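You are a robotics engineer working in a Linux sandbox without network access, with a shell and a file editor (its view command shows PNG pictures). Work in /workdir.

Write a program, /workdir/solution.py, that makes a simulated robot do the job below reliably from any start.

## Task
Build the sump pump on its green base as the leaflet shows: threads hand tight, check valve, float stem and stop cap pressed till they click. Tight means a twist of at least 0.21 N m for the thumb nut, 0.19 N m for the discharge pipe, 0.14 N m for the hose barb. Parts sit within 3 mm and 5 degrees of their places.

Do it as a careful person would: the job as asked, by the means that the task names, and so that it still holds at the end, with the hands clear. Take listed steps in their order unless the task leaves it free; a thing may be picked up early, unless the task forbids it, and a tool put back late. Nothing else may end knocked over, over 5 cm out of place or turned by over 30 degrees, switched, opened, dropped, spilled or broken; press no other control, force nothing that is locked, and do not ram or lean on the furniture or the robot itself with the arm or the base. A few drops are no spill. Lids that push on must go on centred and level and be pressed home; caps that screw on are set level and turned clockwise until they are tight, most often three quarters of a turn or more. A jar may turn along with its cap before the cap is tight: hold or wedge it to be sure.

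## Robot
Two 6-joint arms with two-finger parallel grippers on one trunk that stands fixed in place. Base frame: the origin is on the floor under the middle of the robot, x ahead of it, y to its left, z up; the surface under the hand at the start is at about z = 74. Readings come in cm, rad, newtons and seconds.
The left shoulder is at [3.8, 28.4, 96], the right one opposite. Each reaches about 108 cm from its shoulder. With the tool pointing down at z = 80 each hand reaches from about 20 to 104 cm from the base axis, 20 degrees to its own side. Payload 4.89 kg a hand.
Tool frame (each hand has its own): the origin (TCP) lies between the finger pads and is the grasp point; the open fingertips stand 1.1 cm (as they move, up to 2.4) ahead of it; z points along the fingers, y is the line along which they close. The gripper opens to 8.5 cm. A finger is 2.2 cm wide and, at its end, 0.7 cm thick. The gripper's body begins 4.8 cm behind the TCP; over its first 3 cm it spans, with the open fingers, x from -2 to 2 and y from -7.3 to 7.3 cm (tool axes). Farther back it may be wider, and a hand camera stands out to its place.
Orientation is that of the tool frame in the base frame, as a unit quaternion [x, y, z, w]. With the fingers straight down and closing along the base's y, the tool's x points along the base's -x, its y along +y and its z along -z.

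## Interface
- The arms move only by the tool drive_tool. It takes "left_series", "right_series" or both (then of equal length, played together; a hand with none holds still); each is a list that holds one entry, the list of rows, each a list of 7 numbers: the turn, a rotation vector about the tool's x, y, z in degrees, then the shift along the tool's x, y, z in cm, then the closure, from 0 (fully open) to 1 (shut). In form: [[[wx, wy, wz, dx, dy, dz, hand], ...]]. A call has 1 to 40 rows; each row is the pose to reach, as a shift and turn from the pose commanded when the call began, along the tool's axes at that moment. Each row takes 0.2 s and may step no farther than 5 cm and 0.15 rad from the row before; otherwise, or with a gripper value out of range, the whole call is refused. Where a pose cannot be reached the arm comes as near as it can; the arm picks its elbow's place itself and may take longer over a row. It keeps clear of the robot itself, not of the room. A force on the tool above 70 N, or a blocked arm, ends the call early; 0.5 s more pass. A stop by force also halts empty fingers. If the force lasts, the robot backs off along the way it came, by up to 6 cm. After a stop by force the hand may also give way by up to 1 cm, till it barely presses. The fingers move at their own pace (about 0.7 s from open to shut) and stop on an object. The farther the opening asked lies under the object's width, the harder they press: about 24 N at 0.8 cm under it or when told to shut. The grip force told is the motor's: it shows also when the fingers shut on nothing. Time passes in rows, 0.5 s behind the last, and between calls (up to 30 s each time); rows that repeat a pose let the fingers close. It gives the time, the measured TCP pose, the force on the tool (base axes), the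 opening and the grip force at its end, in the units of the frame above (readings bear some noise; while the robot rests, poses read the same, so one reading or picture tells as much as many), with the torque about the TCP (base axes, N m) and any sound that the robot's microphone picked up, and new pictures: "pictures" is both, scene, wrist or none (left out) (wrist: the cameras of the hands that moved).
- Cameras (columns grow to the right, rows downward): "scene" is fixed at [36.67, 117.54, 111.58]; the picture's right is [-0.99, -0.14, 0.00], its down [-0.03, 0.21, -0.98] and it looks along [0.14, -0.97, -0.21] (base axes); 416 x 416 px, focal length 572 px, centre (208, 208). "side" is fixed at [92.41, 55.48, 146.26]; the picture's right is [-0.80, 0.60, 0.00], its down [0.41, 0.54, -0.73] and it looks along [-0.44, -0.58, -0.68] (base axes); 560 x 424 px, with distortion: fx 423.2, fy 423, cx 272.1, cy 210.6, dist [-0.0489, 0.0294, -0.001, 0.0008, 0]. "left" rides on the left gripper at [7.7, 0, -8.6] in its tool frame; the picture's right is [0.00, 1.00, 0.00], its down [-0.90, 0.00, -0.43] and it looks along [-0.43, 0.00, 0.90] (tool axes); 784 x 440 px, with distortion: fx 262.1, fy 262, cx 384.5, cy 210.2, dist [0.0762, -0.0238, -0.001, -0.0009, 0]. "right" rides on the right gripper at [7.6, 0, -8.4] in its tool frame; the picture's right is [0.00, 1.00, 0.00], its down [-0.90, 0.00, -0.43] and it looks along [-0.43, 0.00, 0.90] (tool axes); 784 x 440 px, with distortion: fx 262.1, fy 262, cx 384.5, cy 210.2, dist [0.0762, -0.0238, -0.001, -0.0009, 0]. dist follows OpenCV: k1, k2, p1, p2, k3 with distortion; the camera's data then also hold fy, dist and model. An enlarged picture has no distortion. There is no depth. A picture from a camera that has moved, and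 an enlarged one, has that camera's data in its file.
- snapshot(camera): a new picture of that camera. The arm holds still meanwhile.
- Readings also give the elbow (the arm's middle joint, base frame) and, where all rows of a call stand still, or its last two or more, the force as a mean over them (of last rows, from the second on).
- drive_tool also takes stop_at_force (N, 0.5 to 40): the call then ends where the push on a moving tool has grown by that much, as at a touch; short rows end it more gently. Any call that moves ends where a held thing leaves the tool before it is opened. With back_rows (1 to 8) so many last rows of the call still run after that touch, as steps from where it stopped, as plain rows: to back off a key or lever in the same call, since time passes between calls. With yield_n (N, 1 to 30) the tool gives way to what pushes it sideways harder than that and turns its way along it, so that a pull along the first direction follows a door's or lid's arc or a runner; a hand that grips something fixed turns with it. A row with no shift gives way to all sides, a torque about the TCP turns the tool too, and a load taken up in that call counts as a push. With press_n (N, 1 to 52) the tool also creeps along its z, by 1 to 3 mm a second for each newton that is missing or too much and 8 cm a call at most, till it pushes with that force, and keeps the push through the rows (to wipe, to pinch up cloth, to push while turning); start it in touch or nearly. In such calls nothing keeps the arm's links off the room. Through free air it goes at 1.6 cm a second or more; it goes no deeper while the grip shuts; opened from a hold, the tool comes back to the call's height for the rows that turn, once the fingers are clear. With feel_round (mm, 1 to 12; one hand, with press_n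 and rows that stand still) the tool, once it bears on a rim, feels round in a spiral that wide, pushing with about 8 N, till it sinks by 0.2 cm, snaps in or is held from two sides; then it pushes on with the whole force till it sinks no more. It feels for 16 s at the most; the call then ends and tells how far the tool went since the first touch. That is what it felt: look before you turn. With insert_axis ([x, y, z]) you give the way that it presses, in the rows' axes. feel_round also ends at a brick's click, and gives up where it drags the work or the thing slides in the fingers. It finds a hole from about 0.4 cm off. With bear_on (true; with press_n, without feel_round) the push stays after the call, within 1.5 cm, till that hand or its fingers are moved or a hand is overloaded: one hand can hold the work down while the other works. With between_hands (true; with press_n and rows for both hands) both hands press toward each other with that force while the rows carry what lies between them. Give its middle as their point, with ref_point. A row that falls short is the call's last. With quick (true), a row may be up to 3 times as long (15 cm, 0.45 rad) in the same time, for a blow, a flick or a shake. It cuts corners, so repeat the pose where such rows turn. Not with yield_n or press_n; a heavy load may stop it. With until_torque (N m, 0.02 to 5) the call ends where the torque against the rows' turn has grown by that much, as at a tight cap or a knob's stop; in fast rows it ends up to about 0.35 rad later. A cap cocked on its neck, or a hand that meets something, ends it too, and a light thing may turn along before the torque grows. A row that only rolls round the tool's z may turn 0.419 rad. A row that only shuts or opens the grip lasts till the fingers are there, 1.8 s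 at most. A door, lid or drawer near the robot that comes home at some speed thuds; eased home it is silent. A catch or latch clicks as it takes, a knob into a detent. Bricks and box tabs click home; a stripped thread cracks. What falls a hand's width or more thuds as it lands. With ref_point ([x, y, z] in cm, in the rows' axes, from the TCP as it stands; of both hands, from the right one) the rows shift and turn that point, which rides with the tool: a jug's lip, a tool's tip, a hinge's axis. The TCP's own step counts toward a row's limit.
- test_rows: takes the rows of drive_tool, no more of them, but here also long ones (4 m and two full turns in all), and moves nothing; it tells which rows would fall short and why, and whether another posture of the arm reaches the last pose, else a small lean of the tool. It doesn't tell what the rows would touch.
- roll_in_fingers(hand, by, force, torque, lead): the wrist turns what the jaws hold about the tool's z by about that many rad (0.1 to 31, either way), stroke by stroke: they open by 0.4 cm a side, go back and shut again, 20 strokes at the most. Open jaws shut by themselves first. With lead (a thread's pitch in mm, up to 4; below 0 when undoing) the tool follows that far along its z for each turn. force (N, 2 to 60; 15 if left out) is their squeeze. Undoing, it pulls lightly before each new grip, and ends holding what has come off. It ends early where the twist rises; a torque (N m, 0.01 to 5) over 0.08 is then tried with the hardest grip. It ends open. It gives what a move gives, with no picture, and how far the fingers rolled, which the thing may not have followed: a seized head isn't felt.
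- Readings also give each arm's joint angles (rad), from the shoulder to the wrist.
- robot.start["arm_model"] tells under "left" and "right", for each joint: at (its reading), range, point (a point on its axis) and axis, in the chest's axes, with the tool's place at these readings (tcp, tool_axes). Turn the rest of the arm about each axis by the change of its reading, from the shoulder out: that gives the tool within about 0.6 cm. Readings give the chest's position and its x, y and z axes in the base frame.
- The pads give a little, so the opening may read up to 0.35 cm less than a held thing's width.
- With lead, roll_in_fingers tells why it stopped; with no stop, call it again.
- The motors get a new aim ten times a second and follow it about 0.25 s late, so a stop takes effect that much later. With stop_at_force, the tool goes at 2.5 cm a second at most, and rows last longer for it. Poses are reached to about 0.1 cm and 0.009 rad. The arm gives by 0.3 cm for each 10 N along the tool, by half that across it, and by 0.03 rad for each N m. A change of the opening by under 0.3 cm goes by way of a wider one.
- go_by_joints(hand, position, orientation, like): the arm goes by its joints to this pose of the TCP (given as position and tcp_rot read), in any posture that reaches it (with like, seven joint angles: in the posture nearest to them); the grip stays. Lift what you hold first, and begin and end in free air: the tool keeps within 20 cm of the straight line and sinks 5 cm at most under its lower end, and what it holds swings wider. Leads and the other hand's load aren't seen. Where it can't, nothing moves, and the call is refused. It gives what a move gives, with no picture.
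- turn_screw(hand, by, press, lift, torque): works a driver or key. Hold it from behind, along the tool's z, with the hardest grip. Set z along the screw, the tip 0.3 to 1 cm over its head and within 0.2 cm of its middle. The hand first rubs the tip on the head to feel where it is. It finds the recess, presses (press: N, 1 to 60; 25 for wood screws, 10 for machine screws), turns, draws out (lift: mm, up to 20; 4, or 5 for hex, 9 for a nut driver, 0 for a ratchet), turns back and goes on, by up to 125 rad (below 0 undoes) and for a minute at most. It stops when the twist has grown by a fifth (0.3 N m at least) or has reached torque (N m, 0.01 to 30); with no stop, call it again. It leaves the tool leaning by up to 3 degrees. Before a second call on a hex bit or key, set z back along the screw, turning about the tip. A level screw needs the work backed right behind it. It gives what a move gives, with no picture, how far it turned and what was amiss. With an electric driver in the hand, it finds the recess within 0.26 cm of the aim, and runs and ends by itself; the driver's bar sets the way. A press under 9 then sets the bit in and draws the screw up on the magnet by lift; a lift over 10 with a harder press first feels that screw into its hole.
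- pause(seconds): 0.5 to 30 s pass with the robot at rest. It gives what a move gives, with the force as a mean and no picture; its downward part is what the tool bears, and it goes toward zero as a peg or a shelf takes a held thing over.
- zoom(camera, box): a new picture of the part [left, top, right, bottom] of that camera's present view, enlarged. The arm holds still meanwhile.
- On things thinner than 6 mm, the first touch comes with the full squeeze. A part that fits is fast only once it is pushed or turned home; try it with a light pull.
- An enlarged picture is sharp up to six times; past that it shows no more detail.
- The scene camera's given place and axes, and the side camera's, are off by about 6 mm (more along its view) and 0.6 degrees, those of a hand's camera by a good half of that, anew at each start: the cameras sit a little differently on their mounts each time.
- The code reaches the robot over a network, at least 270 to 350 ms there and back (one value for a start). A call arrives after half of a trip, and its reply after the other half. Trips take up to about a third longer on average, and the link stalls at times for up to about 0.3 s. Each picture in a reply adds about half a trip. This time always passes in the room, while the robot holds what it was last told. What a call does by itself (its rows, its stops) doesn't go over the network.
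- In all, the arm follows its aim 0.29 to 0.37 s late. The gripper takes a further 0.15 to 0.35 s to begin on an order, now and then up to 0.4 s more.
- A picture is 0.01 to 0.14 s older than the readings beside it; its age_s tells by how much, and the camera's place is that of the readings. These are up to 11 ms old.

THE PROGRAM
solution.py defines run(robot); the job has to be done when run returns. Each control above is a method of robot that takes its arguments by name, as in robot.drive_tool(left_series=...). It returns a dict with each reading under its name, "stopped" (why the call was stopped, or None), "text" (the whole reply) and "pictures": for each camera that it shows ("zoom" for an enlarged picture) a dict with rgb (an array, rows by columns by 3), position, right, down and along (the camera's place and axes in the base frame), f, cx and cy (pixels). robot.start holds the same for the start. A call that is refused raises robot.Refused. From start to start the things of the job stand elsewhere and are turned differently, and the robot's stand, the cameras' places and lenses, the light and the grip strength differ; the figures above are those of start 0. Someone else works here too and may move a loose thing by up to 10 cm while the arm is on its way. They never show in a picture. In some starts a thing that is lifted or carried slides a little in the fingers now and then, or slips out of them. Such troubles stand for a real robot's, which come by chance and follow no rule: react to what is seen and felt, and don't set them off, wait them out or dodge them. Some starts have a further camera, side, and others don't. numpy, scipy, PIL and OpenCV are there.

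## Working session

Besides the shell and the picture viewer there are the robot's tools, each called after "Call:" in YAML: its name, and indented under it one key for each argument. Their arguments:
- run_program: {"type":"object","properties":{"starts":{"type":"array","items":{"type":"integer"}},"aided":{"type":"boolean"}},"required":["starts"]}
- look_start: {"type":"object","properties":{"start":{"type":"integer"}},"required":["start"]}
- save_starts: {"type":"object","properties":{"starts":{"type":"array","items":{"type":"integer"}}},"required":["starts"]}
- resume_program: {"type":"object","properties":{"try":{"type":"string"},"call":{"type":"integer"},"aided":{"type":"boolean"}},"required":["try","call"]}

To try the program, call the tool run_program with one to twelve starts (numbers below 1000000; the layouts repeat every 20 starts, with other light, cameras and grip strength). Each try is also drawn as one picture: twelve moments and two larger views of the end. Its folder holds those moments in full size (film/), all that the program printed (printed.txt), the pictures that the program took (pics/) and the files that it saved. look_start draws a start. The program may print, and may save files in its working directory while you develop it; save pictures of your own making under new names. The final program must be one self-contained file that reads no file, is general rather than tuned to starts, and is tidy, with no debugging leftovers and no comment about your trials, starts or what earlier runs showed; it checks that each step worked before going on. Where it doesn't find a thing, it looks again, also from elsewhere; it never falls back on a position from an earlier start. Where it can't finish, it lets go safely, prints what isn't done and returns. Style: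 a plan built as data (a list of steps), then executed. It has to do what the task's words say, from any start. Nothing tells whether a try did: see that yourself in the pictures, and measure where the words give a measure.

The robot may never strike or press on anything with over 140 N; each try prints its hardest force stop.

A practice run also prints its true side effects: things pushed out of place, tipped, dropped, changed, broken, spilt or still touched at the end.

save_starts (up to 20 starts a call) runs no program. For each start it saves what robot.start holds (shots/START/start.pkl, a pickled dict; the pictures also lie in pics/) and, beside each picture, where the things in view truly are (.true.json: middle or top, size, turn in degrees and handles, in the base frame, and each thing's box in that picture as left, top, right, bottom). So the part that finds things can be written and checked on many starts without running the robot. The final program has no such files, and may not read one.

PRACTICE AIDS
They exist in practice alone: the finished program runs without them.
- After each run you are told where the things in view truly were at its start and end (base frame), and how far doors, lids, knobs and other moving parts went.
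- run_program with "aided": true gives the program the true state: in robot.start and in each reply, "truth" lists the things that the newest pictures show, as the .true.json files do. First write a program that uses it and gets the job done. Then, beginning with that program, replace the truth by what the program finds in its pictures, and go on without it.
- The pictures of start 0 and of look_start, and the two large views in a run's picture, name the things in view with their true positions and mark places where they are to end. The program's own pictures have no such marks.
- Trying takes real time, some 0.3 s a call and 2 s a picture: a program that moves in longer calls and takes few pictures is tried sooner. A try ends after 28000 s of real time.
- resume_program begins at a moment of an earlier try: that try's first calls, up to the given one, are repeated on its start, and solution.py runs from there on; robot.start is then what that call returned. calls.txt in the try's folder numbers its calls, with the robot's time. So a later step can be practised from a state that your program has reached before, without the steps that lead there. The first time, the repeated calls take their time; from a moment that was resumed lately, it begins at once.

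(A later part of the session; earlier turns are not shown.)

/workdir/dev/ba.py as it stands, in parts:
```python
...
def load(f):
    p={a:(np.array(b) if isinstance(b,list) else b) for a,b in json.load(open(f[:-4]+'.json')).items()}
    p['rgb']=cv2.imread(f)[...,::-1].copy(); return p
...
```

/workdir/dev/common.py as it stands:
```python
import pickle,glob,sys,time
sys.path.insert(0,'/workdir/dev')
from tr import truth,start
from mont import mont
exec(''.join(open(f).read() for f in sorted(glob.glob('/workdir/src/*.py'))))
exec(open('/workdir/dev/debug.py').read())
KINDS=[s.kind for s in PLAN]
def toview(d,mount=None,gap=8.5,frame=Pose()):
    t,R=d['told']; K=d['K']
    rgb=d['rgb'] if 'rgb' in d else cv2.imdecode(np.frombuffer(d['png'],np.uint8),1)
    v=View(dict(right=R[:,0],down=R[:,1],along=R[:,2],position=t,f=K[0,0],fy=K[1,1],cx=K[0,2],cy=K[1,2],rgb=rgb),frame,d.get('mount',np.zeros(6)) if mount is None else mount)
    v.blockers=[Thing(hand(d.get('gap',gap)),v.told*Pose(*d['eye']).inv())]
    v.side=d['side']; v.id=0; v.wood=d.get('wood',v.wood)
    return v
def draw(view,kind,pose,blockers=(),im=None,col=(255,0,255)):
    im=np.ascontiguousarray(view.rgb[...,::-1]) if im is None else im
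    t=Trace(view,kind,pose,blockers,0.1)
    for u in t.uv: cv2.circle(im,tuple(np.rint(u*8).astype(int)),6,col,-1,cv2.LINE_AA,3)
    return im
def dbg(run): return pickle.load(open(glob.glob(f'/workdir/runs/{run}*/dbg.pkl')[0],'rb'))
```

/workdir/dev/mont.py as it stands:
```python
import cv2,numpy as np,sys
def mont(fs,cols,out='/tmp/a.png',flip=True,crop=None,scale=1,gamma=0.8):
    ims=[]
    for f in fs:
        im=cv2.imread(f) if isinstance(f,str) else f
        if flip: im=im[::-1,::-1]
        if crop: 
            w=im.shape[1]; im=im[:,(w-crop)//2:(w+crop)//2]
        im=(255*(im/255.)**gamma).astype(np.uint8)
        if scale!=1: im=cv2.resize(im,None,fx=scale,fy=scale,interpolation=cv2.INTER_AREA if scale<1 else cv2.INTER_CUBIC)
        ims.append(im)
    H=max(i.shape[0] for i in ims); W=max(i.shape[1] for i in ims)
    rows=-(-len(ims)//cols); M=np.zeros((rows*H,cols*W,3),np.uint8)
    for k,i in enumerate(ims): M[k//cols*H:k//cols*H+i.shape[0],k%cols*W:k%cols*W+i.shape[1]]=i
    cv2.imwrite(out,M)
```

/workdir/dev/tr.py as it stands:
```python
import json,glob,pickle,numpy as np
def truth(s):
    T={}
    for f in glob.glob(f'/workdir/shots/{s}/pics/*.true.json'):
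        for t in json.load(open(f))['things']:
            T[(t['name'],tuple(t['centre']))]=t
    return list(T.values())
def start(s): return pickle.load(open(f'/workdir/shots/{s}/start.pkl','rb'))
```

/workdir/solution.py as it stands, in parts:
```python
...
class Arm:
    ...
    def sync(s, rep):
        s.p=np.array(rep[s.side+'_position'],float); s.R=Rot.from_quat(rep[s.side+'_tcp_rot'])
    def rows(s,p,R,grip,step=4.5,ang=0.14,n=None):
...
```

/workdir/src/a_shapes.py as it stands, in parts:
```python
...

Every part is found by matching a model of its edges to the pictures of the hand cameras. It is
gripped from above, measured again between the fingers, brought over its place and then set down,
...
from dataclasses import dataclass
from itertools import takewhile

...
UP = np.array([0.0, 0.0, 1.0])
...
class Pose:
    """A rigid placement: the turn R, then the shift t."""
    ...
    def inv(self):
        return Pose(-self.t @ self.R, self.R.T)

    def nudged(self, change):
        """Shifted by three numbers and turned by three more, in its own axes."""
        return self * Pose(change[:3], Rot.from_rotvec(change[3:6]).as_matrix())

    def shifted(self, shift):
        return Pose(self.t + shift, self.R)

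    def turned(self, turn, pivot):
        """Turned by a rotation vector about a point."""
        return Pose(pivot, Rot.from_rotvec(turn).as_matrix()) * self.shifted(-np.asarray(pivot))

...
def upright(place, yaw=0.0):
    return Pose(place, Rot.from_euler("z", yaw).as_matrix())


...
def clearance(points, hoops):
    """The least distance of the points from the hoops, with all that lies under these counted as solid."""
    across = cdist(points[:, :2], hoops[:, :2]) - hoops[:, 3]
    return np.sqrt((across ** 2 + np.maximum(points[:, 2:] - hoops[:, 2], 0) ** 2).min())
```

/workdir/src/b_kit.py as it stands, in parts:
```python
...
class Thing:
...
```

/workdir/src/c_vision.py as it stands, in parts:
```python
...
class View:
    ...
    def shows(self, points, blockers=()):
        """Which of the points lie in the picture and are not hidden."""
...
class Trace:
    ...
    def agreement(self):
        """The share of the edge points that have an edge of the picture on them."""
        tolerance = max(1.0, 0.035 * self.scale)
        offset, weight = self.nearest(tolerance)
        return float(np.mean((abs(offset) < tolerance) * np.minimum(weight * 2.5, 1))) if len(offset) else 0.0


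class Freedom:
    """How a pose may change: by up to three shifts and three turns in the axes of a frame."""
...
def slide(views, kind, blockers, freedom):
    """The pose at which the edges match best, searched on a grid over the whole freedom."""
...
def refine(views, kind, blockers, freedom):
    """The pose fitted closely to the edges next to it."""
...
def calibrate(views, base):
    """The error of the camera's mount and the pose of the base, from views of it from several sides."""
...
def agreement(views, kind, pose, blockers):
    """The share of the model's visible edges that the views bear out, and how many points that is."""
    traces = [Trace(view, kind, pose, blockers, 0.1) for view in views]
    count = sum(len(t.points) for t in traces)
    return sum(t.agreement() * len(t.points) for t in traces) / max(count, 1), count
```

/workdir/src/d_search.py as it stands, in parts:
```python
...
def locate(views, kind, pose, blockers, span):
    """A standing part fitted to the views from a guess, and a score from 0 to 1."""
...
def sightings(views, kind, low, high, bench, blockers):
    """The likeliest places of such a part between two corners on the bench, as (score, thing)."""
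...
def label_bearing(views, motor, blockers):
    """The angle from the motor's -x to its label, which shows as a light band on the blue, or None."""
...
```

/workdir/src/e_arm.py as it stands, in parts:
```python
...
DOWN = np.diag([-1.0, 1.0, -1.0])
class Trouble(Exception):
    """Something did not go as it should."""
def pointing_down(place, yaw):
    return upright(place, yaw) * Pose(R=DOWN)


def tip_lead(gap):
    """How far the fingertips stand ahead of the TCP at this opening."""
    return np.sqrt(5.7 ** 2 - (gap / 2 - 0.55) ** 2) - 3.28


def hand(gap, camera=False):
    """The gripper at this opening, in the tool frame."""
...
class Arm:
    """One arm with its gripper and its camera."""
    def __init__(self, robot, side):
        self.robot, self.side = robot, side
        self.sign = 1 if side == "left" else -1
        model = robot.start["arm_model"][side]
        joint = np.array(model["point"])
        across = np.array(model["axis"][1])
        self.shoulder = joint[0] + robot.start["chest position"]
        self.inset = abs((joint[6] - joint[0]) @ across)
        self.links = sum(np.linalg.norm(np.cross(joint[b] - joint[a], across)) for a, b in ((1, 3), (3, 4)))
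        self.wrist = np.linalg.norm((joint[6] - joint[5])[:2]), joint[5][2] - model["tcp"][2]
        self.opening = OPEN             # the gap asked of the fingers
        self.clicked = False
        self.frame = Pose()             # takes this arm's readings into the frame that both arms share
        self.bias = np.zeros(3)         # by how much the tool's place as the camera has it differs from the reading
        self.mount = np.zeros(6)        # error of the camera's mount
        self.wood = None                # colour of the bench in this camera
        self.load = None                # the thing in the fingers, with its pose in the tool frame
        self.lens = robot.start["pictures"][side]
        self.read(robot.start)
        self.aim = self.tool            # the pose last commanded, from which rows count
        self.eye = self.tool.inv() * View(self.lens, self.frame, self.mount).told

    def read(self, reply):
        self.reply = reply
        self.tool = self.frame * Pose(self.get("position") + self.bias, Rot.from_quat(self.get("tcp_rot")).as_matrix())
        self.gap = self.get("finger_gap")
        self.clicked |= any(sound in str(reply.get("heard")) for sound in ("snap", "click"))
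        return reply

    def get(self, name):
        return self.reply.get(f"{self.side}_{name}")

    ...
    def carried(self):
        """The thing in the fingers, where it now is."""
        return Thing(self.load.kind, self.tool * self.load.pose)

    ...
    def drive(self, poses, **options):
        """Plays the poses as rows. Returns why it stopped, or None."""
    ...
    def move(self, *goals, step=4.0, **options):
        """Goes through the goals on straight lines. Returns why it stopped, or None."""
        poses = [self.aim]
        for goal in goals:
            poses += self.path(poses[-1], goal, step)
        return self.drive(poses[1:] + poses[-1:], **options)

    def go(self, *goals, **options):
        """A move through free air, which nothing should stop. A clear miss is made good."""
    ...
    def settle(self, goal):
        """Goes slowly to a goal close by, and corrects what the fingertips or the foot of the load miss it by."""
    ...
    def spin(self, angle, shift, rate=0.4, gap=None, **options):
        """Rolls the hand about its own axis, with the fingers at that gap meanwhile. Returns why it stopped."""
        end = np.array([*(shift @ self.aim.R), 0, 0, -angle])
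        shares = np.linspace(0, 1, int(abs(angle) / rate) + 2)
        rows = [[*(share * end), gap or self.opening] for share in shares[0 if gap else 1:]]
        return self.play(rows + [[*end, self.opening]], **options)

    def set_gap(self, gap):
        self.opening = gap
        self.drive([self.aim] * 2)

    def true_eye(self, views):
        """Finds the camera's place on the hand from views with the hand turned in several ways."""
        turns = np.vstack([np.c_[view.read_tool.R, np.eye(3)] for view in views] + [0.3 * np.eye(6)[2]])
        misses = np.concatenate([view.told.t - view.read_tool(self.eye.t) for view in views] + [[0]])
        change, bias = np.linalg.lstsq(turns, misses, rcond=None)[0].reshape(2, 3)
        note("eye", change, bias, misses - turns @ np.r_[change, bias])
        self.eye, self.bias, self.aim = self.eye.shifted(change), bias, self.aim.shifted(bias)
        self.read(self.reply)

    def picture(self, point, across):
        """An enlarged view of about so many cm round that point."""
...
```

```bash
cd /workdir; cat > src/f_job.py <<'E'
# ---------------------------------------------------------------------------------------------
# The job
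# ---------------------------------------------------------------------------------------------

SURE = 0.33         # the least score at which a part counts as seen
CLEAR = 21.5        # height over the bench at which nothing of the kit is in the way
SPREAD = 1.3        # how much wider than a part the fingers open to take it
LOOSE = 0.8         # how much wider they open to let it go
SQUEEZE = 1.2       # how much narrower they are asked to shut
NOTHING = np.zeros((1, 4))


def grip(kind, turn=0.0, lean=0.0):
    """A pose of the tool that holds a part, in the frame of the part."""
    pads = upright((0, 0, 0), turn) * Pose((0, kind.aside, kind.tips + 0.6 + 1.1 * abs(np.sin(lean))))
    return pads.nudged([0, 0, 0, 0, lean, 0]) * Pose((0, 0, tip_lead(kind.width) - 0.6), DOWN)


class Job:
    def __init__(self, robot):
        self.arms = [Arm(robot, "left"), Arm(robot, "right")]
        self.arm = self.arms[0]     # the one at work; the other waits aside
        self.bench = 74.0
        self.leaflet = 0.0          # the x at which the leaflet may begin; it leans away
        self.base = None
        self.loose = []             # the parts that still lie on the bench
        self.built = []             # the parts in their places

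    # -- Looking ------------------------------------------------------------------------------

    def around(self, place, reach, but=None):
        """The known things near a place."""
        return [t for t in [self.base, *self.built, *self.loose]
                if t is not but and np.linalg.norm((t.pose.t - place)[:2]) < reach + t.kind.radius]

    def overview(self, x, y):
        """A wide picture of the bench from high above that place."""
        self.travel(pointing_down((x, y, self.bench + 36), -self.arm.sign * np.pi / 2))
        return self.arm.picture(self.arm.tool((0, 0, 36)), 37)

    def close_look(self, thing, margin=3):
        return self.arm.picture(thing.middle, 2 * thing.kind.radius + 0.6 * thing.kind.height + margin)

    def look_from(self, centre, yaw, lean, distance, across):
        """A picture of that point, with the hand turned by yaw and leant to the side of its camera."""
        facing = upright(centre, np.radians(yaw)).nudged([0, 0, 0, 0, -np.radians(lean), 0])
        self.arm.go(facing * Pose((0, 0, distance), DOWN))
        return self.arm.picture(centre, across)

    def find_base(self):
        """Finds the base and trues the camera on it. Returns its pose as this arm has it, and a wide view."""
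        arm = self.arm
        for x, y in ((58, 5), (70, 15), (50, -10), (50, 25), (66, -5)):
            view = self.overview(x, y * arm.sign)
            found = sightings([view], BASE, np.array([40.0, -30.0]), (90, 30), self.bench, [])
            note("base", [(round(s, 2), t.pose.t) for s, t in found])
            score, base = max(found, key=lambda f: f[0], default=(0, None))
            if score > 0.15:
                sides = ((-90 * arm.sign, 0), (0, 15), (45 * arm.sign, -15), (90 * arm.sign, 0))
                views = [self.look_from(base.pose(UP * 4), yaw, lean, 21, 19) for yaw, lean in sides]
                pose, mount = calibrate(views, base.pose)
                note("calibrated", pose.t, np.degrees(pose.yaw), mount, agreement(views, BASE, pose, []))
                if agreement(views, BASE, pose, [])[0] > 0.6:
                    arm.true_eye(views, mount)
                    return pose, view
        raise Trouble(f"the {arm.side} camera does not find the green base")

    def survey(self):
        """Trues both arms on the base and finds the parts."""
        views = []
        for arm in self.arms:
            self.employ(arm)
            pose, first = self.find_base()
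            self.base = self.base or Thing(BASE, pose)
            x, y, self.bench = self.base.pose.t
            arm.frame = self.base.pose * pose.inv()
            arm.tool, arm.aim = arm.frame * arm.tool, arm.frame * arm.aim
            first.camera = arm.frame * first.told.nudged(arm.mount)
            views += [first] + [self.overview(x + dx, y + dy * arm.sign) for dx, dy in ((5, 18), (-12, 20))]
        self.gather(views, [step.kind for step in PLAN if step.entry])
        self.leaflet = max([x + 17.5] + [p.pose.t[0] + min(p.kind.radius, 2.5) + 1.5 for p in self.loose])

    def gather(self, views, kinds):
        """Seeks parts of these kinds in the views, and adds to the loose ones the best that do not overlap."""
        low, high = self.base.pose.t[:2] + (-36, -44), self.base.pose.t[:2] + (24, 38)
        wanted = list(kinds)
        found = [f for kind in dict.fromkeys(kinds)
                 for f in sightings(views, kind, low, high, self.bench, [self.base, *self.built])]
        for score, part in sorted(found, key=lambda f: -f[0]):
            others = np.vstack([t.hoops for t in (self.base, *self.loose)])
            inside = np.linalg.norm(others[:, :2] - part.pose.t[:2], axis=1) < others[:, 3] + 0.5
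            if score > SURE and part.kind in wanted and not inside.any():
                note("found", part.kind.name, round(score, 2), part.pose.t)
                wanted.remove(part.kind)
                self.loose.append(part)
        return not wanted

    def still_there(self, view, part, span):
        """Measures a loose part anew, and tells whether it stands where it stood."""
        pose, score = locate([view], part.kind, part.pose, self.around(part.pose.t, 8, but=part), span)
        note("look", part.kind.name, round(score, 2), pose.t - part.pose.t)
        note_fit(view, part.kind, pose)
        if score > SURE:
            part.pose = pose
        return score > SURE

    def seek(self, kind, near=None):
        """Looks for a part that is not known: first round the place given, then all over the bench."""
        x, y = self.base.pose.t[:2]
        spots = [] if near is None else [near[:2] + d for d in ((0, 0), (-8, 8), (8, -8))]
        for sx, sy in spots + [(x + dx, y + dy) for dy in (-24, -8, 8, 24) for dx in (-16, 6)]:
            if sy * self.arm.sign < -12:
                self.employ(self.arms[0 if sy > 0 else 1])
            if self.gather([self.overview(min(sx, x + 8), sy)], [kind]):
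                return self.loose[-1]
        raise Trouble(f"the {kind.name} is not to be seen")

    # -- Moving -------------------------------------------------------------------------------

    def lifted(self, pose):
        """The pose, raised till the fingers and their load are clear of the kit."""
        lowest = pose(self.arm.load.pose.t)[2] if self.arm.load else pose.t[2] - 2.4
        return pose.shifted(UP * max(self.bench + CLEAR - lowest, 0))

    def travel(self, goal):
        """Up, across and to a goal that is clear of the kit."""
        self.arm.go(self.lifted(self.arm.aim), goal)

    def park(self):
        rest = pointing_down((45, 52 * self.arm.sign, self.bench + 36), 0)
        if np.linalg.norm(self.arm.tool.t - rest.t) > 3:
            self.travel(rest)

    def employ(self, arm):
        """Makes this the arm at work, with the other one out of its way."""
        self.arm = self.arms[1 - self.arms.index(arm)]
        self.park()
        self.arm = arm

    # -- Choosing a grip ----------------------------------------------------------------------

    def place_of(self, step):
        return self.base.pose * Pose(step.at)

    def in_the_way(self, step):
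        """The hoops of what stands beside the place of this step, and higher than the fingertips there."""
        place = self.place_of(step).t
        hoops = np.vstack([t.hoops for t in self.around(place, 14)])
        beside = np.linalg.norm(hoops[:, :2] - place[:2], axis=1) > 1
        return np.vstack([hoops[beside & (hoops[:, 2] > place[2] + step.kind.tips + step.early + 1)], NOTHING])

    def room(self, tool, fingers, hoops):
        """How far the hand at that pose stays from the hoops and from the leaflet."""
        points = tool(fingers.hoops[:, :3])
        to_leaflet = 0.87 * (self.leaflet + 0.58 * (points[:, 2] - self.bench) - points[:, 0]).min()
        return min(clearance(points, hoops), to_leaflet)

    def strain(self, arm, tool, fingers, hoops, rise):
        """How ill a pose suits: for nearness to things, to the end of the reach and to that of the last joint."""
        room, slack, roll = self.room(tool, fingers, hoops), arm.slack(tool.shifted(rise * UP)), abs(arm.roll(tool))
        return (max(2.5 - room, 0) ** 2 + 60 * max(0.7 - room, 0) + 0.03 * max(15 - slack, 0) + 40 * max(1.5 - slack, 0)
                + 0.1 * roll + 200 * max(roll - 2.6, 0))

    def choose(self, step, part):
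        """The arm, the grip on the part and the pose in which the part is to end."""
        kind, place = part.kind, self.place_of(step)
        turns = np.arange(0, 2 * np.pi, np.pi if kind is YOKE else np.pi / 12)
        taking, leaving = hand(kind.width + SPREAD, camera=True), hand(kind.width + LOOSE, camera=True)
        near_part = np.vstack([t.hoops for t in self.around(part.pose.t, 30, but=part)] + [NOTHING])
        near_place = self.in_the_way(step)
        options = []
        for arm in self.arms:
            aside = 0.02 * max(-arm.sign * part.pose.t[1], 0) + 0.3 * (arm is not self.arm)
            for lean in (0,) if step.how == "screw" or kind.height < 4 else (0, -0.3, 0.3):
                grips = [grip(kind, turn, lean) for turn in turns]
                take = [self.strain(arm, part.pose * g, taking, near_part, 2.5) for g in grips]
                leave = [self.strain(arm, place.shifted(step.early * UP) * g, leaving, near_place,
                                     step.entry - step.at[2] - step.early + 1.2) for g in grips]
                if step.how == "screw":
                    leave = [max(leave[j - k] for k in range(7)) + 200 * max(-1 - arm.roll(place * g), 0)
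                             for j, g in enumerate(grips)]
                for (a, taken), (b, left) in product(zip(grips, take), zip(grips, leave)):
                    turn = abs(arm.roll(part.pose * a) - arm.roll(place * b))
                    options.append((taken + left + 0.15 * turn + 12 * abs(lean) + aside, arm, a, place * b * a.inv()))
        cost, arm, hold, seat = min(options, key=lambda option: option[0])
        note("choose", arm.side, round(cost, 2), "take", np.degrees((part.pose * hold).yaw).round(), "leave", np.degrees((seat * hold).yaw).round(), "lean", round(np.pi - hold.tilt, 2), "slack", arm.slack(part.pose * hold).round(1), arm.slack(seat * hold).round(1), "room", self.room(part.pose * hold, taking, near_part), self.room(seat.shifted(step.early * UP) * hold, leaving, near_place))
        if cost > 80:
            raise Trouble(f"no hand can get at the {kind.name}")
        return arm, hold, seat

    def holding(self, step, roll):
        """The pose of the tool that holds the part in its place, with the last joint at that turn."""
        tool = self.place_of(step) * grip(step.kind)
        return tool.turned((roll - self.arm.roll(tool)) * UP, tool.t)

    def sweep(self, step, near):
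        """The turns of the last joint between which the hand can roll about the part; the range next to near."""
        rolls = np.linspace(-2.8, 2.8, 57)
        fingers, hoops = hand(step.kind.width + LOOSE, camera=True), self.in_the_way(step)
        room = np.array([self.room(self.holding(step, roll), fingers, hoops) for roll in rolls])
        clear = room > min(0.7, room.max() - 0.1)
        ranges = np.cumsum(~clear)[clear]
        note("sweep", rolls[clear][ranges == ranges[np.argmin(abs(rolls[clear] - near))]][[0, -1]], room[::4])
        return rolls[clear][ranges == ranges[np.argmin(abs(rolls[clear] - near))]][[0, -1]]

    # -- Taking a part ------------------------------------------------------------------------

    def confirm(self, part, across, span):
        if not self.still_there(self.arm.picture(part.middle, across), part, span):
            self.loose.remove(part)
            self.seek(part.kind, part.pose.t)
            raise Trouble(f"the {part.kind.name} was not where it had been")

    def descend(self, tool):
        """Feels its way down with open fingers to a grip."""
        arm = self.arm
        if arm.move(tool.shifted(UP), tool.shifted(0.25 * UP), step=0.5, stop_at_force=5):
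            raise Trouble("the fingers met something on their way down")
        arm.aim = arm.aim.shifted(0.6 * (arm.tool.t - arm.aim.t))
        arm.move(tool, stop_at_force=5)

    def take(self, step):
        """Grips the part of this step. Returns the pose in which it is to end."""
        kind, place = step.kind, self.place_of(step).t
        part = min((p for p in self.loose if p.kind is kind), key=lambda p: np.linalg.norm(p.pose.t - place),
                   default=None) or self.seek(kind)
        arm, hold, seat = self.choose(step, part)
        self.employ(arm)
        arm.opening = kind.width + SPREAD
        self.travel(self.lifted(part.pose * hold))
        self.confirm(part, 20, 0.8)
        arm.go((part.pose * hold).shifted(UP * (kind.height - kind.tips + 2.5)))
        self.confirm(part, 2 * kind.radius + 0.5 * kind.height + 3, 0.3)
        self.descend(part.pose * hold)
        arm.set_gap(kind.width - SQUEEZE)
        if not (-0.45 < arm.gap - kind.width < 0.3 and self.still_there(self.close_look(part), part, 0.3)):
            arm.set_gap(kind.width + SPREAD)
            raise Trouble(f"the fingers did not shut on the {kind.name}")
        self.loose.remove(part)
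        arm.load = Thing(kind, arm.tool.inv() * part.pose)
        note("held", arm.load.pose.t - hold.inv().t)
        return seat

    # -- Bringing it to its place -------------------------------------------------------------

    def measure_grip(self, view):
        """Looks whether the part has slid in the fingers, and if so measures how it sits now."""
        arm = self.arm
        kind, blockers = arm.load.kind, self.around(arm.tool.t, 8)
        pose = slide([view], kind, blockers, Freedom(arm.carried.pose, (0.2, 0, 0.6, 0, 0, 0), arm.tool))
        pose = refine([view], kind, blockers, Freedom(pose, (0.1, 0.1, 0.1, 0.01, 0.03, 0), arm.tool))
        before, after = (agreement([view], kind, p, blockers)[0] for p in (arm.carried.pose, pose))
        note("in hand", before, after, "moved", (arm.tool.inv() * pose).t - arm.load.pose.t, np.degrees(Rot.from_matrix((arm.tool.inv() * pose).R @ arm.load.pose.R.T).as_rotvec()))
        note_fit(view, kind, arm.carried.pose)
        if after > before + 0.15:
            arm.load.pose = arm.tool.inv() * pose
            note_fit(view, kind, pose)

    def measure_seat(self, view, step, seat):
        """The seat as the work shows it in this view."""
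        target = next((t for t in self.built if t.kind is step.onto), self.base)
        blockers = [self.arm.carried, *self.around(seat.t, 8, but=target)]
        pose = refine([view], target.kind, blockers, Freedom(target.pose, (0.2, 0.2, 0, 0, 0, 0)))
        share, count = agreement([view], target.kind, pose, blockers)
        note("seat", round(share, 2), count, pose.t - target.pose.t)
        note_fit(view, target.kind, pose, blockers)
        return seat.shifted(pose.t - target.pose.t) if share > SURE and count > 30 else seat

    def bring(self, step, seat):
        """Carries the part to just above its entry. Returns the seat as measured there."""
        arm = self.arm
        self.travel(self.lifted(seat * arm.load.pose.inv()))
        self.measure_grip(self.close_look(arm.carried))
        above = UP * (step.entry - step.at[2] + 1.5)
        arm.go(self.lifted(seat * arm.load.pose.inv()), seat.shifted(above) * arm.load.pose.inv(), step=1.5)
        view = self.close_look(arm.carried, 7)
        self.measure_grip(view)
        return self.measure_seat(view, step, seat)

    def lower(self, step, seat):
        """Lowers the part till it bears where it should."""
        def at(height):
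            return seat.shifted(height * UP) * arm.load.pose.inv()

        arm = self.arm
        arm.clicked = False
        arm.settle(at(step.entry - step.at[2] + 0.5))
        note("over", arm.carried.pose.t - seat.t)
        arm.move(at(step.early if step.early else -0.3), step=0.25, stop_at_force=8)
        note("lowered", arm.carried.pose.t - seat.t)
        if (arm.carried.pose.t - seat.t)[2] > step.early + step.catch + 0.3:
            arm.drive([arm.aim] * 3, press_n=12, feel_round=3)
            note("felt", arm.carried.pose.t - seat.t)

    def let_go(self, kind):
        """Opens the fingers and draws them up from the part."""
        arm = self.arm
        arm.set_gap(kind.width + LOOSE)
        arm.load = None
        arm.go(arm.aim.shifted(UP * 1.5), step=0.5)
        arm.go(arm.aim.shifted(UP * (kind.height - kind.tips + 2)), step=2)

    def inspect(self, step, seat):
        """Looks whether the part sits in its place."""
        kind = step.kind
        view = self.close_look(Thing(kind, seat))
        self.arm.aim = self.arm.tool
        blockers = self.around(seat.t, 8)
        pose = slide([view], kind, blockers, Freedom(seat, (0, 0, 1.5, 0, 0, 0)))
        pose = refine([view], kind, blockers, Freedom(pose, (0.05, 0.05, 0.3, 0.01, 0.01, 0)))
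        note("inspect", agreement([view], kind, pose, blockers), pose.t - seat.t, np.degrees(pose.tilt))
        note_fit(view, kind, pose, blockers)
        self.built.append(Thing(kind, seat))

    # -- Making it fast -----------------------------------------------------------------------

    def press(self, step, seat):
        """Presses the part till it clicks: in the grip, and failing that from above with the shut fingertips."""
        arm, kind = self.arm, step.kind
        if not arm.clicked:
            arm.drive([arm.aim] * 8, press_n=20)
            note("pressed", arm.carried.pose.t - seat.t)
        self.let_go(kind)
        for force in (28, 45):
            if not arm.clicked:
                top = pointing_down(seat(UP * (kind.height + tip_lead(0))), arm.aim.yaw)
                arm.set_gap(0)
                arm.settle(top.shifted(UP * 1.8))
                arm.move(top, step=0.25, stop_at_force=6)
                arm.drive([arm.aim] * 8, press_n=force)
                note("pushed", arm.tool.t - top.t)
                arm.opening = kind.width + LOOSE
                arm.go(arm.aim.shifted(UP * 3.5), step=1)

    def wind(self, step, centre, height, angle):
        """Turns the part by strokes of the wrist, that far at most. Returns whether it became tight."""
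        arm, slow = self.arm, False
        low, high = self.sweep(step, arm.roll(arm.aim))
        arm.opening = step.kind.width - SQUEEZE
        while angle > 0.3:
            arm.spin(high - arm.roll(arm.aim), centre + height * UP - arm.aim.t, gap=step.kind.width + LOOSE)
            if not -0.45 < arm.gap - step.kind.width < 0.3:
                raise Trouble(f"the fingers lost the {step.kind.name}")
            stroke = min(high - low, angle, 1.2 if slow else np.inf)
            sink = step.pitch * stroke / (2 * np.pi)
            stopped = arm.spin(-stroke, -(sink + 0.05) * UP, 0.06 if slow else 0.4,
                               until_torque=(1.3 if slow else 0.7) * step.torque)
            done = high - arm.roll(arm.tool)
            twist = arm.get("moment")[2]
            note("stroke", done, "twist", twist, "height", height)
            if slow and twist > 1.1 * step.torque:
                return True
            slow = bool(stopped) or twist > 0.7 * step.torque
            angle -= max(done, 0.3)
            height = max(height - sink * done / stroke, 0)
            centre = centre + 0.006 * np.array(arm.get("contact_force")) * (1, 1, 0)
        return False

    def screw(self, step, seat):
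        """Starts the thread with a quarter turn in the grip that brought the part, then winds it down."""
        arm = self.arm
        foot = arm.carried.pose.t
        arm.move(arm.aim.turned(-np.pi / 2 * UP, foot).shifted(-0.12 * UP), until_torque=step.torque)
        angle = 2 * np.pi * (step.turns - 0.25 if step.turns else step.catch / step.pitch + 3)
        tight = self.wind(step, (seat * grip(step.kind)).t, step.catch - 0.25 * step.pitch, angle)
        note("tight", tight)
        self.let_go(step.kind)

    def reach_for(self, step, roll):
        """Brings the open fingers round a part that sits in its place."""
        kind, tool = step.kind, self.holding(step, roll)
        self.arm.opening = kind.width + SPREAD
        self.travel(self.lifted(tool))
        self.arm.go(tool.shifted(UP * (kind.height - kind.tips + 1)), step=2)
        self.descend(tool)

    def tighten(self, step):
        self.reach_for(step, self.sweep(step, 0)[1])
        tight = self.wind(step, self.holding(step, 0).t, 0.05, 6 * np.pi)
        note("tight", tight)
        self.let_go(step.kind)

    def face(self, step):
        """Turns the motor in its place till its label faces the way that the leaflet shows."""
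        arm, motor = self.arm, Thing(step.kind, self.place_of(step))
        for _ in range(4):
            views, bearing = [], None
            for yaw, lean in ((0, 20), (90, 15), (-90, 15)):
                if bearing is None:
                    views.append(self.look_from(motor.pose(4 * UP), yaw, lean, 14, 13))
                    bearing = label_bearing(views, motor, [self.base])
            if bearing is None:
                raise Trouble("the label of the motor is not to be seen")
            if abs(bearing) < np.radians(2.5):
                return
            self.reach_for(step, bearing / 2)
            arm.set_gap(step.kind.width - SQUEEZE)
            arm.spin(-bearing, 0 * UP, 0.25, until_torque=0.2)
            self.let_go(step.kind)
        raise Trouble("the motor does not turn as it should")

    def fit(self, step):
        seat = self.bring(step, self.take(step))
        self.lower(step, seat)
        if step.how == "screw":
            self.screw(step, seat)
        elif step.how == "click":
            self.press(step, seat)
        else:
            self.let_go(step.kind)
        self.inspect(step, seat)

    def perform(self, step):
        for attempt in range(4):
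            try:
                return {"face": self.face, "tighten": self.tighten}.get(step.how, self.fit)(step)
            except Trouble as trouble:
                note("TROUBLE", trouble)
                if self.arm.load or attempt == 3:
                    raise


E
sed -i 's/from itertools import takewhile/from itertools import product, takewhile/' src/a_shapes.py
python - <<'E'
p='/workdir/src/e_arm.py'; s=open(p).read()
s=s.replace('''    def true_eye(self, views):
        """Finds the camera's place on the hand from views with the hand turned in several ways."""
''','''    def true_eye(self, views, mount):
        """Finds the camera's place on the hand from views with the hand turned in several ways."""
        self.mount = mount
''')
open(p,'w').write(s)
E
cat > dev/debug.py <<'E'
import pickle, time, base64, zlib, traceback, sys
np.set_printoptions(precision=2, suppress=True, linewidth=200)
DBG = dict(n=0, views=[], fits=[], t0=time.time(), step=-1)
def note(*a):
    print("   ", *[tuple(round(float(v), 2) for v in x) if isinstance(x, tuple) else round(x, 2) if isinstance(x, float) else x for x in a])
def note_view(arm, view):
    view.id = len(DBG['views'])
    DBG['views'].append(dict(side=arm.side, call=DBG['n'], step=DBG['step'], told=(view.told.t, view.told.R), mount=arm.mount.copy(), K=view.K, gap=arm.gap, wood=view.wood,
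                             eye=(arm.eye.t, arm.eye.R), png=cv2.imencode('.jpg', view.rgb, [cv2.IMWRITE_JPEG_QUALITY, 93, cv2.IMWRITE_JPEG_SAMPLING_FACTOR, cv2.IMWRITE_JPEG_SAMPLING_FACTOR_444])[1].tobytes(), load=arm.load and (arm.load.kind.name, arm.load.pose.t, arm.load.pose.R)))
def note_fit(view, kind, pose, blockers=()):
    DBG['fits'].append((view.id, kind.name, (pose.t.copy(), pose.R.copy()), [(b.kind.name, b.pose.t.copy(), b.pose.R.copy()) for b in blockers]))
class Spy:
    def __init__(self, robot):
        self._r, self.start, self.Refused = robot, robot.start, robot.Refused
    def __getattr__(self, name):
        f = getattr(self._r, name)
        def call(**k):
            t = time.time(); r = f(**k); DBG['n'] += 1
            side = 'left' if 'left_series' in k or k.get('hand') == 'left' else 'right'
            o = {a: round(b, 3) if isinstance(b, float) else b for a, b in k.items() if 'series' not in a and a not in ('box',)}
            rows = len(k[side + '_series'][0]) if side + '_series' in k else ''
            if name == 'zoom':
                print(f"[{DBG['n']}] zoom v{len(DBG['views'])} ({time.time() - t:.1f}s)")
            else:
                lines = [l for l in r['text'].split('\n') if l.strip() and not l.startswith(('left', 'right', 'chest', 'time_s', 'stopped'))]
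                print(f"[{DBG['n']}] t={r.get('time_s')} {name[:5]} {side[0]} {rows} {o or ''} p={r.get(side + '_position')} F={r.get(side + '_mean force') or r.get(side + '_contact_force')} M={r.get(side + '_moment')} gap={r.get(side + '_finger_gap')}/{r.get(side + '_finger_force')} {'STOP ' + str(r['stopped']).replace('the force on the tool changed by as much as was asked', 'force').replace('the commanded pose now lies on the row', 'ROW').replace('s line, as far along as the tool got', '') if r['stopped'] else ''} {lines or ''} ({time.time() - t:.1f}s)")
            return r
        return call
def kind_named(name):
    return next(k for k in [BASE] + [s.kind for s in PLAN] if k.name == name)
def freeze(job):
    P = lambda p: (p.t, p.R); T = lambda t: t and (t.kind.name, P(t.pose))
    arms = [{**{k: v for k, v in a.__dict__.items() if k in ('side', 'sign', 'shoulder', 'inset', 'links', 'wrist', 'opening', 'clicked', 'mount', 'wood', 'gap', 'bias')},
             'lens': {k: (v.shape if k == 'rgb' else v) for k, v in a.lens.items()}, 'frame': P(a.frame), 'eye': P(a.eye), 'tool': P(a.tool), 'aim': P(a.aim), 'load': T(a.load)} for a in job.arms]
    return dict(n=DBG['n'], arms=arms, arm=job.arms.index(job.arm), bench=job.bench, leaflet=job.leaflet, base=T(job.base), loose=[T(t) for t in job.loose], built=[T(t) for t in job.built])
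def thaw(robot, st):
    T = lambda t: t and Thing(kind_named(t[0]), Pose(*t[1]))
    job = Job.__new__(Job); job.arms = []
    for d in st['arms']:
        a = Arm.__new__(Arm); a.__dict__.update(d); a.robot = robot
        a.lens = {**d['lens'], 'rgb': np.zeros(d['lens']['rgb'], np.uint8)}
        a.frame, a.eye, a.tool, a.load = Pose(*d['frame']), Pose(*d['eye']), Pose(*d['tool']), T(d['load'])
        a.aim = Pose(*d.get('aim', d['tool'])); a.clicked = False
        if robot and robot.start.get(a.side + '_position'): a.read(robot.start)
        job.arms.append(a)
    job.bench, job.base, job.loose, job.built = st['bench'], T(st['base']), [T(t) for t in st['loose']], [T(t) for t in st['built']]
    job.arm = job.arms[st.get('arm', 0)]; job.leaflet = st.get('leaflet', job.base.pose.t[0] + 17.5)
    DBG['n'] = st['n']
    return job
def after(job, robot):
    pass
def run(robot):
    robot = Spy(robot); states = {}; job = None
    try:
        if STATE:
            job = thaw(robot, pickle.loads(zlib.decompress(base64.b64decode(STATE))))
        else:
            job = Job(robot); job.survey()
        for k in STEPS:
            states[k] = freeze(job); DBG['step'] = k
            print(f"== step {k} {PLAN[k].kind.name} after call {DBG['n']}, real {time.time() - DBG['t0']:.0f}")
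            job.perform(PLAN[k])
        states[99] = freeze(job)
        print(f"== end after call {DBG['n']}, real {time.time() - DBG['t0']:.0f}")
        after(job, robot)
    except Exception:
        print('FAILED', traceback.format_exc()[-600:])
        try:
            states[98] = freeze(job)
            job.arm.picture(job.arm.tool((0, 0, 25)), 99)
            cv2.imwrite('fail_scene.jpg', robot.zoom(camera='scene', box=[60, 80, 360, 380])['pictures']['zoom']['rgb'][..., ::-1])
        except Exception:
            print(traceback.format_exc()[-300:])
    pickle.dump(states, open('states.pkl', 'wb'))
    pickle.dump(dict(states=states, views=DBG['views'], fits=DBG['fits']), open('dbg.pkl', 'wb'))
E
cat > dev/build.py <<'E'
"""build.py [steps=a-b,c] [from=RUNDIR:step] [exp=file] | final"""
import sys,glob,pickle,zlib,base64,re
a=dict(x.split('=') if '=' in x else (x,1) for x in sys.argv[1:])
src=''.join(open(f).read() for f in sorted(glob.glob('/workdir/src/*.py')))
if 'final' in a:
    src=re.sub(r'(?m)^ *note(_view|_fit)?\(.*\n','',src).rstrip()+'\n'
else:
    st=''; first=0
    if 'from' in a:
        r,k=a['from'].split(':'); s=pickle.load(open(f'/workdir/runs/{r}/states.pkl','rb'))[int(k)]; first=int(k)
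        st=base64.b64encode(zlib.compress(pickle.dumps(s))).decode(); print('resume',r,'at call',s['n'])
    steps=[]
    for p in a.get('steps',f'{first}-18').split(','):
        if p: q=[int(x) for x in p.split('-')]; steps+=list(range(q[0],q[-1]+1))
    src+=f"STATE = {st!r}\nSTEPS = {steps}\n"+open('/workdir/dev/debug.py').read()
    if 'exp' in a: src+=open(a['exp']).read()
open('/workdir/solution.py','w').write(src); compile(src,'s','exec')
E
cat > /tmp/t.py <<'E'
exec(open('/workdir/dev/common.py').read())
D=dbg('015_start21')
for i,d in enumerate(D['views']):
    v=toview(d)
    if v.K[0,0]<330 or i==0:
        f=sightings([v], BASE, np.array([40.0, -30.0]), (90, 30), 74, [])
        print(i,v.K[0,0],[(round(s,2),t.pose.t) for s,t in f])
for r in ('013','014'):
    D=dbg(r)
    for i,d in enumerate(D['views'][:14]):
        v=toview(d,mount=np.zeros(6))
        if v.K[0,0]<700:
            f=sightings([v], BASE, np.array([40.0, -30.0]), (90, 30), 74, [])
            print(r,i,v.K[0,0],[(round(s,2),t.pose.t) for s,t in f])
D=dbg('014'); job=thaw(None,D['states'][min(D['states'])])
for k,s in enumerate(PLAN):
    if s.entry:
        part=min((p for p in job.loose if p.kind is s.kind),key=lambda p:np.linalg.norm(p.pose.t-job.place_of(s).t),default=None)
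        if part is None: continue
        t=time.time(); print(s.kind.name,end=''); job.arm,hold,seat=job.choose(s,part); job.loose.remove(part)
        if s.how=='screw': job.sweep(s,job.arm.roll(seat*hold))
        job.built.append(Thing(s.kind,seat))
E
python /tmp/t.py
```

```text
0 535.2 [(0.67, array([62.67, -4.18, 74.  ])), (0.38, array([62.1 , -3.19, 74.  ]))]
013 0 535.0 [(0.73, array([67.79,  0.53, 74.  ]))]
013 5 534.8 [(0.65, array([67.83,  0.53, 74.  ])), (0.33, array([68.26,  1.62, 74.  ])), (0.22, array([69.91,  2.56, 74.  ]))]
013 6 534.8 [(0.07, array([63.15, 27.21, 74.  ])), (0.14, array([68.87,  3.94, 74.  ])), (0.06, array([75.79, 22.17, 74.  ]))]
013 7 532.9 [(0.44, array([67.16,  1.03, 74.  ]))]
013 9 698.8 [(0.41, array([68.21,  0.9 , 74.  ])), (0.21, array([66.53,  1.46, 74.  ])), (0.17, array([67.59,  2.06, 74.  ]))]
013 12 546.0 [(0.46, array([67.13,  0.67, 74.  ])), (0.22, array([68.61,  0.7 , 74.  ]))]
013 13 546.0 [(0.09, array([69.39, -8.45, 74.  ])), (0.07, array([ 48.83, -12.74,  74.  ])), (0.11, array([64.61, -8.25, 74.  ]))]
014 1 509.6 []
014 3 534.8 [(0.3, array([68.33,  1.83, 74.  ])), (0.09, array([71.51, 19.74, 74.  ]))]
014 5 509.6 []
014 6 405.7 []
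014 7 405.7 [(0.09, array([75.81, -7.09, 74.  ])), (0.1, array([76.39, -7.7 , 74.  ])), (0.11, array([ 78.42, -10.15,  74.  ])), (0.12, array([67.19,  0.91, 74.  ])), (0.1, array([ 48.66, -14.89,  74.  ]))]
014 8 325.6 [(0.14, array([73.67, -4.73, 74.  ])), (0.17, array([ 48.64, -14.94,  74.  ])), (0.12, array([75.18, -5.2 , 74.  ])), (0.13, array([66.53,  1.1 , 74.  ]))]
014 9 520.8 []
seal plate    choose left 0.39 take -15.0 leave -45.0 lean 0.0 slack 18.5 17.6 room 5.97 1.94
shaft seal    choose left 0.67 take -135.0 leave -150.0 lean 0.0 slack 10.7 17.5 room 2.31 2.27
pump motor    choose left 0.3 take -45.0 leave -30.0 lean 0.0 slack 21.3 15.6 room 6.68 3.78
pump yoke    choose left 0.41 take -98.0 leave 0.0 lean 0.0 slack 36.0 15.7 room 3.12 4.89
thumb nut    choose left 2.09 take 15.0 leave 45.0 lean 0.0 slack 31.6 19.9 room 1.3 1.88
    sweep [-2.8  2.8] [3.62 3.26 2.17 1.23 1.28 1.12 1.7  2.89 3.74 3.15 1.99 1.16 1.3  1.13 1.85]
thumb nut    choose left 32.0 take 30.0 leave 45.0 lean 0.0 slack 7.9 10.4 room 0.27 1.88
    sweep [-2.8  2.8] [3.76 3.13 1.97 1.16 1.3  1.14 1.88 3.06 3.83 2.99 1.8  1.13 1.31 1.18 2.05]
discharge pipe    choose right 2.14 take 120.0 leave 135.0 lean 0.0 slack 33.3 21.7 room 3.05 1.31
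    sweep [0.4 2.1] [0.41 1.75 1.69 1.7  1.73 0.18 0.03 0.05 0.74 2.81 3.36 3.2  1.72 0.   0.  ]
check valve    choose right 0.16 take 45.0 leave 60.0 lean 0.0 slack 42.0 21.0 room 4.57 2.75
hose barb    choose right 0.16 take 30.0 leave 45.0 lean 0.0 slack 18.4 20.2 room 2.56 3.49
    sweep [-2.8  2.8] [3.22 4.13 5.76 5.2  3.77 3.09 2.69 2.68 3.32 4.33 5.98 4.95 3.63 2.94 2.72]
float stem    choose right 0.27 take 30.0 leave 60.0 lean 0.0 slack 21.5 10.2 room 8.49 2.97
float spacer    choose right 0.53 take 75.0 leave 60.0 lean 0.0 slack 32.2 11.5 room 2.71 2.14
float    choose right 0.53 take 30.0 leave 60.0 lean 0.0 slack 50.8 10.8 room 13.89 2.05
stop cap    choose right 0.2 take -0.0 leave 30.0 lean 0.0 slack 34.1 9.3 room 9.18 3.74
```

```bash
cd /workdir; sed -i 's/if score > 0.15:/if score > SURE:/' src/f_job.py; python dev/build.py steps=12-14
```

```text
(no output)
```

Call:
run_program:
  starts: [0]

```text
start 0: the program ran to its end; ended at 676 s after 291 calls; force stops 0; side effects: none; picture: runs/017_start0/film.png
truly, at the start (base frame, cm): thrust bush middle [67.7, 16.4, 74.4], turned -15.0 degrees; impeller middle [49.4, 16.8, 78.2], turned -104.0 degrees; inlet plate middle [63.1, 27.2, 75.3], turned -83.0 degrees; intake screen middle [48.6, 27.2, 75.4], turned -88.0 degrees; seal plate middle [77.2, 20.9, 75.4], turned -3.0 degrees; shaft seal middle [79.6, 5.6, 74.6], turned 17.0 degrees; pump motor middle [49.9, -13.0, 79.0], turned 177.0 degrees; pump yoke middle [46.2, 1.5, 74.5], turned -8.0 degrees; float spacer middle [54.3, -5.4, 75.5], turned -157.0 degrees; float middle [45.0, -26.3, 76.5], turned 81.0 degrees; thumb nut middle [54.6, 4.5, 74.7], turned -58.0 degrees; thumb nut middle [79.2, -0.7, 74.7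], turned 118.0 degrees; discharge pipe middle [60.1, -19.5, 78.2], turned -71.0 degrees; check valve middle [53.0, -22.6, 77.0], turned -70.0 degrees; hose barb middle [76.0, -17.5, 76.5], turned 3.0 degrees; float stem middle [73.1, -25.0, 82.3], turned -74.0 degrees
truly, at the end (base frame, cm): thrust bush middle [67.7, 16.4, 74.4], turned -15.0 degrees; impeller middle [49.4, 16.8, 78.2], turned -104.0 degrees; inlet plate middle [63.1, 27.2, 75.3], turned -83.0 degrees; intake screen middle [48.6, 27.2, 75.4], turned -88.0 degrees; seal plate middle [77.2, 20.9, 75.4], turned -3.0 degrees; shaft seal middle [79.6, 5.6, 74.6], turned 17.0 degrees; pump motor middle [49.9, -13.0, 79.0], turned 177.0 degrees; pump yoke middle [46.2, 1.5, 74.5], turned -8.0 degrees; float spacer middle [54.3, -5.4, 75.5], turned -157.0 degrees; float middle [45.0, -26.3, 76.5], turned 81.0 degrees; thumb nut middle [54.6, 4.5, 74.7], turned -58.0 degrees; thumb nut middle [79.2, -0.7, 74.7], turned 118.0 degrees; discharge pipe middle [67.5, -9.3, 81.7], turned -44.0 degrees; check valve middle [67.5, -9.3, 86.9], turned 161.0 degrees; hose barb middle [67.6, -9.2, 91.3], turned -115.0 degrees; float stem middle [73.1, -25.0, 82.3], turned -74.0 degrees
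stroke 1.12 twist -0.2 height 0
[280] t=645.4 drive r 5  p=[67.66, -9.25, 91.03] F=[0.1, 0.0, -0.6] M=[-0.01, 0.0, 0.0] gap=3.52/23.5   (4.1s)
    err [ 0.07  0.06 -0.1 ] [-0.1  -0.02  0.45]
[281] t=649.2 drive r 22 {'until_torque': 0.182} p=[67.61, -9.3, 91.03] F=[-0.1, -0.2, -0.1] M=[0.03, 0.0, -0.14] gap=3.52/23.7 STOP stopped in row 11 (right hand): the torque grew by the amount asked; the commanded pose is now the measured one  (7.7s)
    err [ 0.02  0.01 -0.01] [ 0.31  0.53 39.9 ]
    stroke 0.5 twist -0.14 height 0
[282] t=652.1 drive r 4  p=[67.63, -9.33, 91.18] F=[-0.9, 0.1, -1.0] M=[0.0, -0.02, 0.0] gap=3.55/23.9   (3.7s)
    err [ 0.04 -0.02  0.05] [-0.22  0.07  0.43]
[283] t=653.8 drive r 22 {'until_torque': 0.182} p=[67.64, -9.33, 91.18] F=[0.4, 1.0, -0.9] M=[0.03, 0.01, -0.12] gap=3.52/23.5 STOP stopped in row 4 (right hand): the torque grew by the amount asked; the commanded pose is now the measured one  (4.0s)
    err [ 0.05 -0.02  0.14] [ 0.62  0.84 61.14]
    stroke 0.13 twist -0.12 height 0
[284] t=656.3 drive r 3  p=[67.53, -9.34, 91.06] F=[1.5, 0.0, 0.6] M=[0.04, -0.01, 0.0] gap=3.58/24.0   (3.9s)
    err [-0.06 -0.04 -0.07] [ 0.07 -0.16  0.35]
[285] t=660.1 drive r 22 {'until_torque': 0.182} p=[67.57, -9.29, 91.08] F=[-0.5, -0.1, 0.1] M=[0.02, 0.01, -0.16] gap=3.52/23.9 STOP stopped in row 11 (right hand): the torque grew by the amount asked; the commanded pose is now the measured one  (7.3s)
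    err [-0.02  0.01  0.04] [ 0.67  0.64 39.55]
    stroke 0.51 twist -0.16 height 0
[286] t=663.0 drive r 4  p=[67.56, -9.27, 91.1] F=[-0.4, 0.3, 0.2] M=[-0.01, -0.02, 0.0] gap=3.58/24.2   (3.0s)
    err [-0.03  0.03 -0.03] [ 0.   -0.29  0.64]
[287] t=669.6 drive r 22 {'until_torque': 0.182} p=[67.61, -9.28, 91.1] F=[-2.7, -2.0, 2.9] M=[-0.04, 0.07, 0.16] gap=3.58/23.9   (12.4s)
    err [0.02 0.02 0.06] [-0.2   0.12  0.88]
    stroke 1.18 twist 0.16 height 0
    tight True
[288] t=671.7 drive r 2  p=[67.6, -9.29, 91.1] F=[-0.23, -0.21, 0.22] M=[0.0, -0.02, 0.0] gap=4.37/0.1   (2.7s)
    err [0.01 0.01 0.06] [-0.13  0.21  0.88]
[289] t=673.5 drive r 4  p=[67.58, -9.29, 92.5] F=[-0.6, 0.9, 0.0] M=[-0.01, -0.02, -0.01] gap=4.37/0.0   (1.8s)
    err [-0.01  0.01 -0.04] [-0.13  0.21  0.88]
[290] t=675.4 drive r 5  p=[67.67, -9.34, 99.12] F=[-0.6, 0.1, 0.7] M=[0.03, 0.02, 0.02] gap=4.37/0.1   (1.7s)
    err [ 0.08 -0.04 -0.12] [-0.13  0.21  0.88]
[291] zoom v34 (1.3s)
    inspect (0.71, 451.0) [-0.02 -0.02  0.18] 0.67
== end after call 291, real 1095
```

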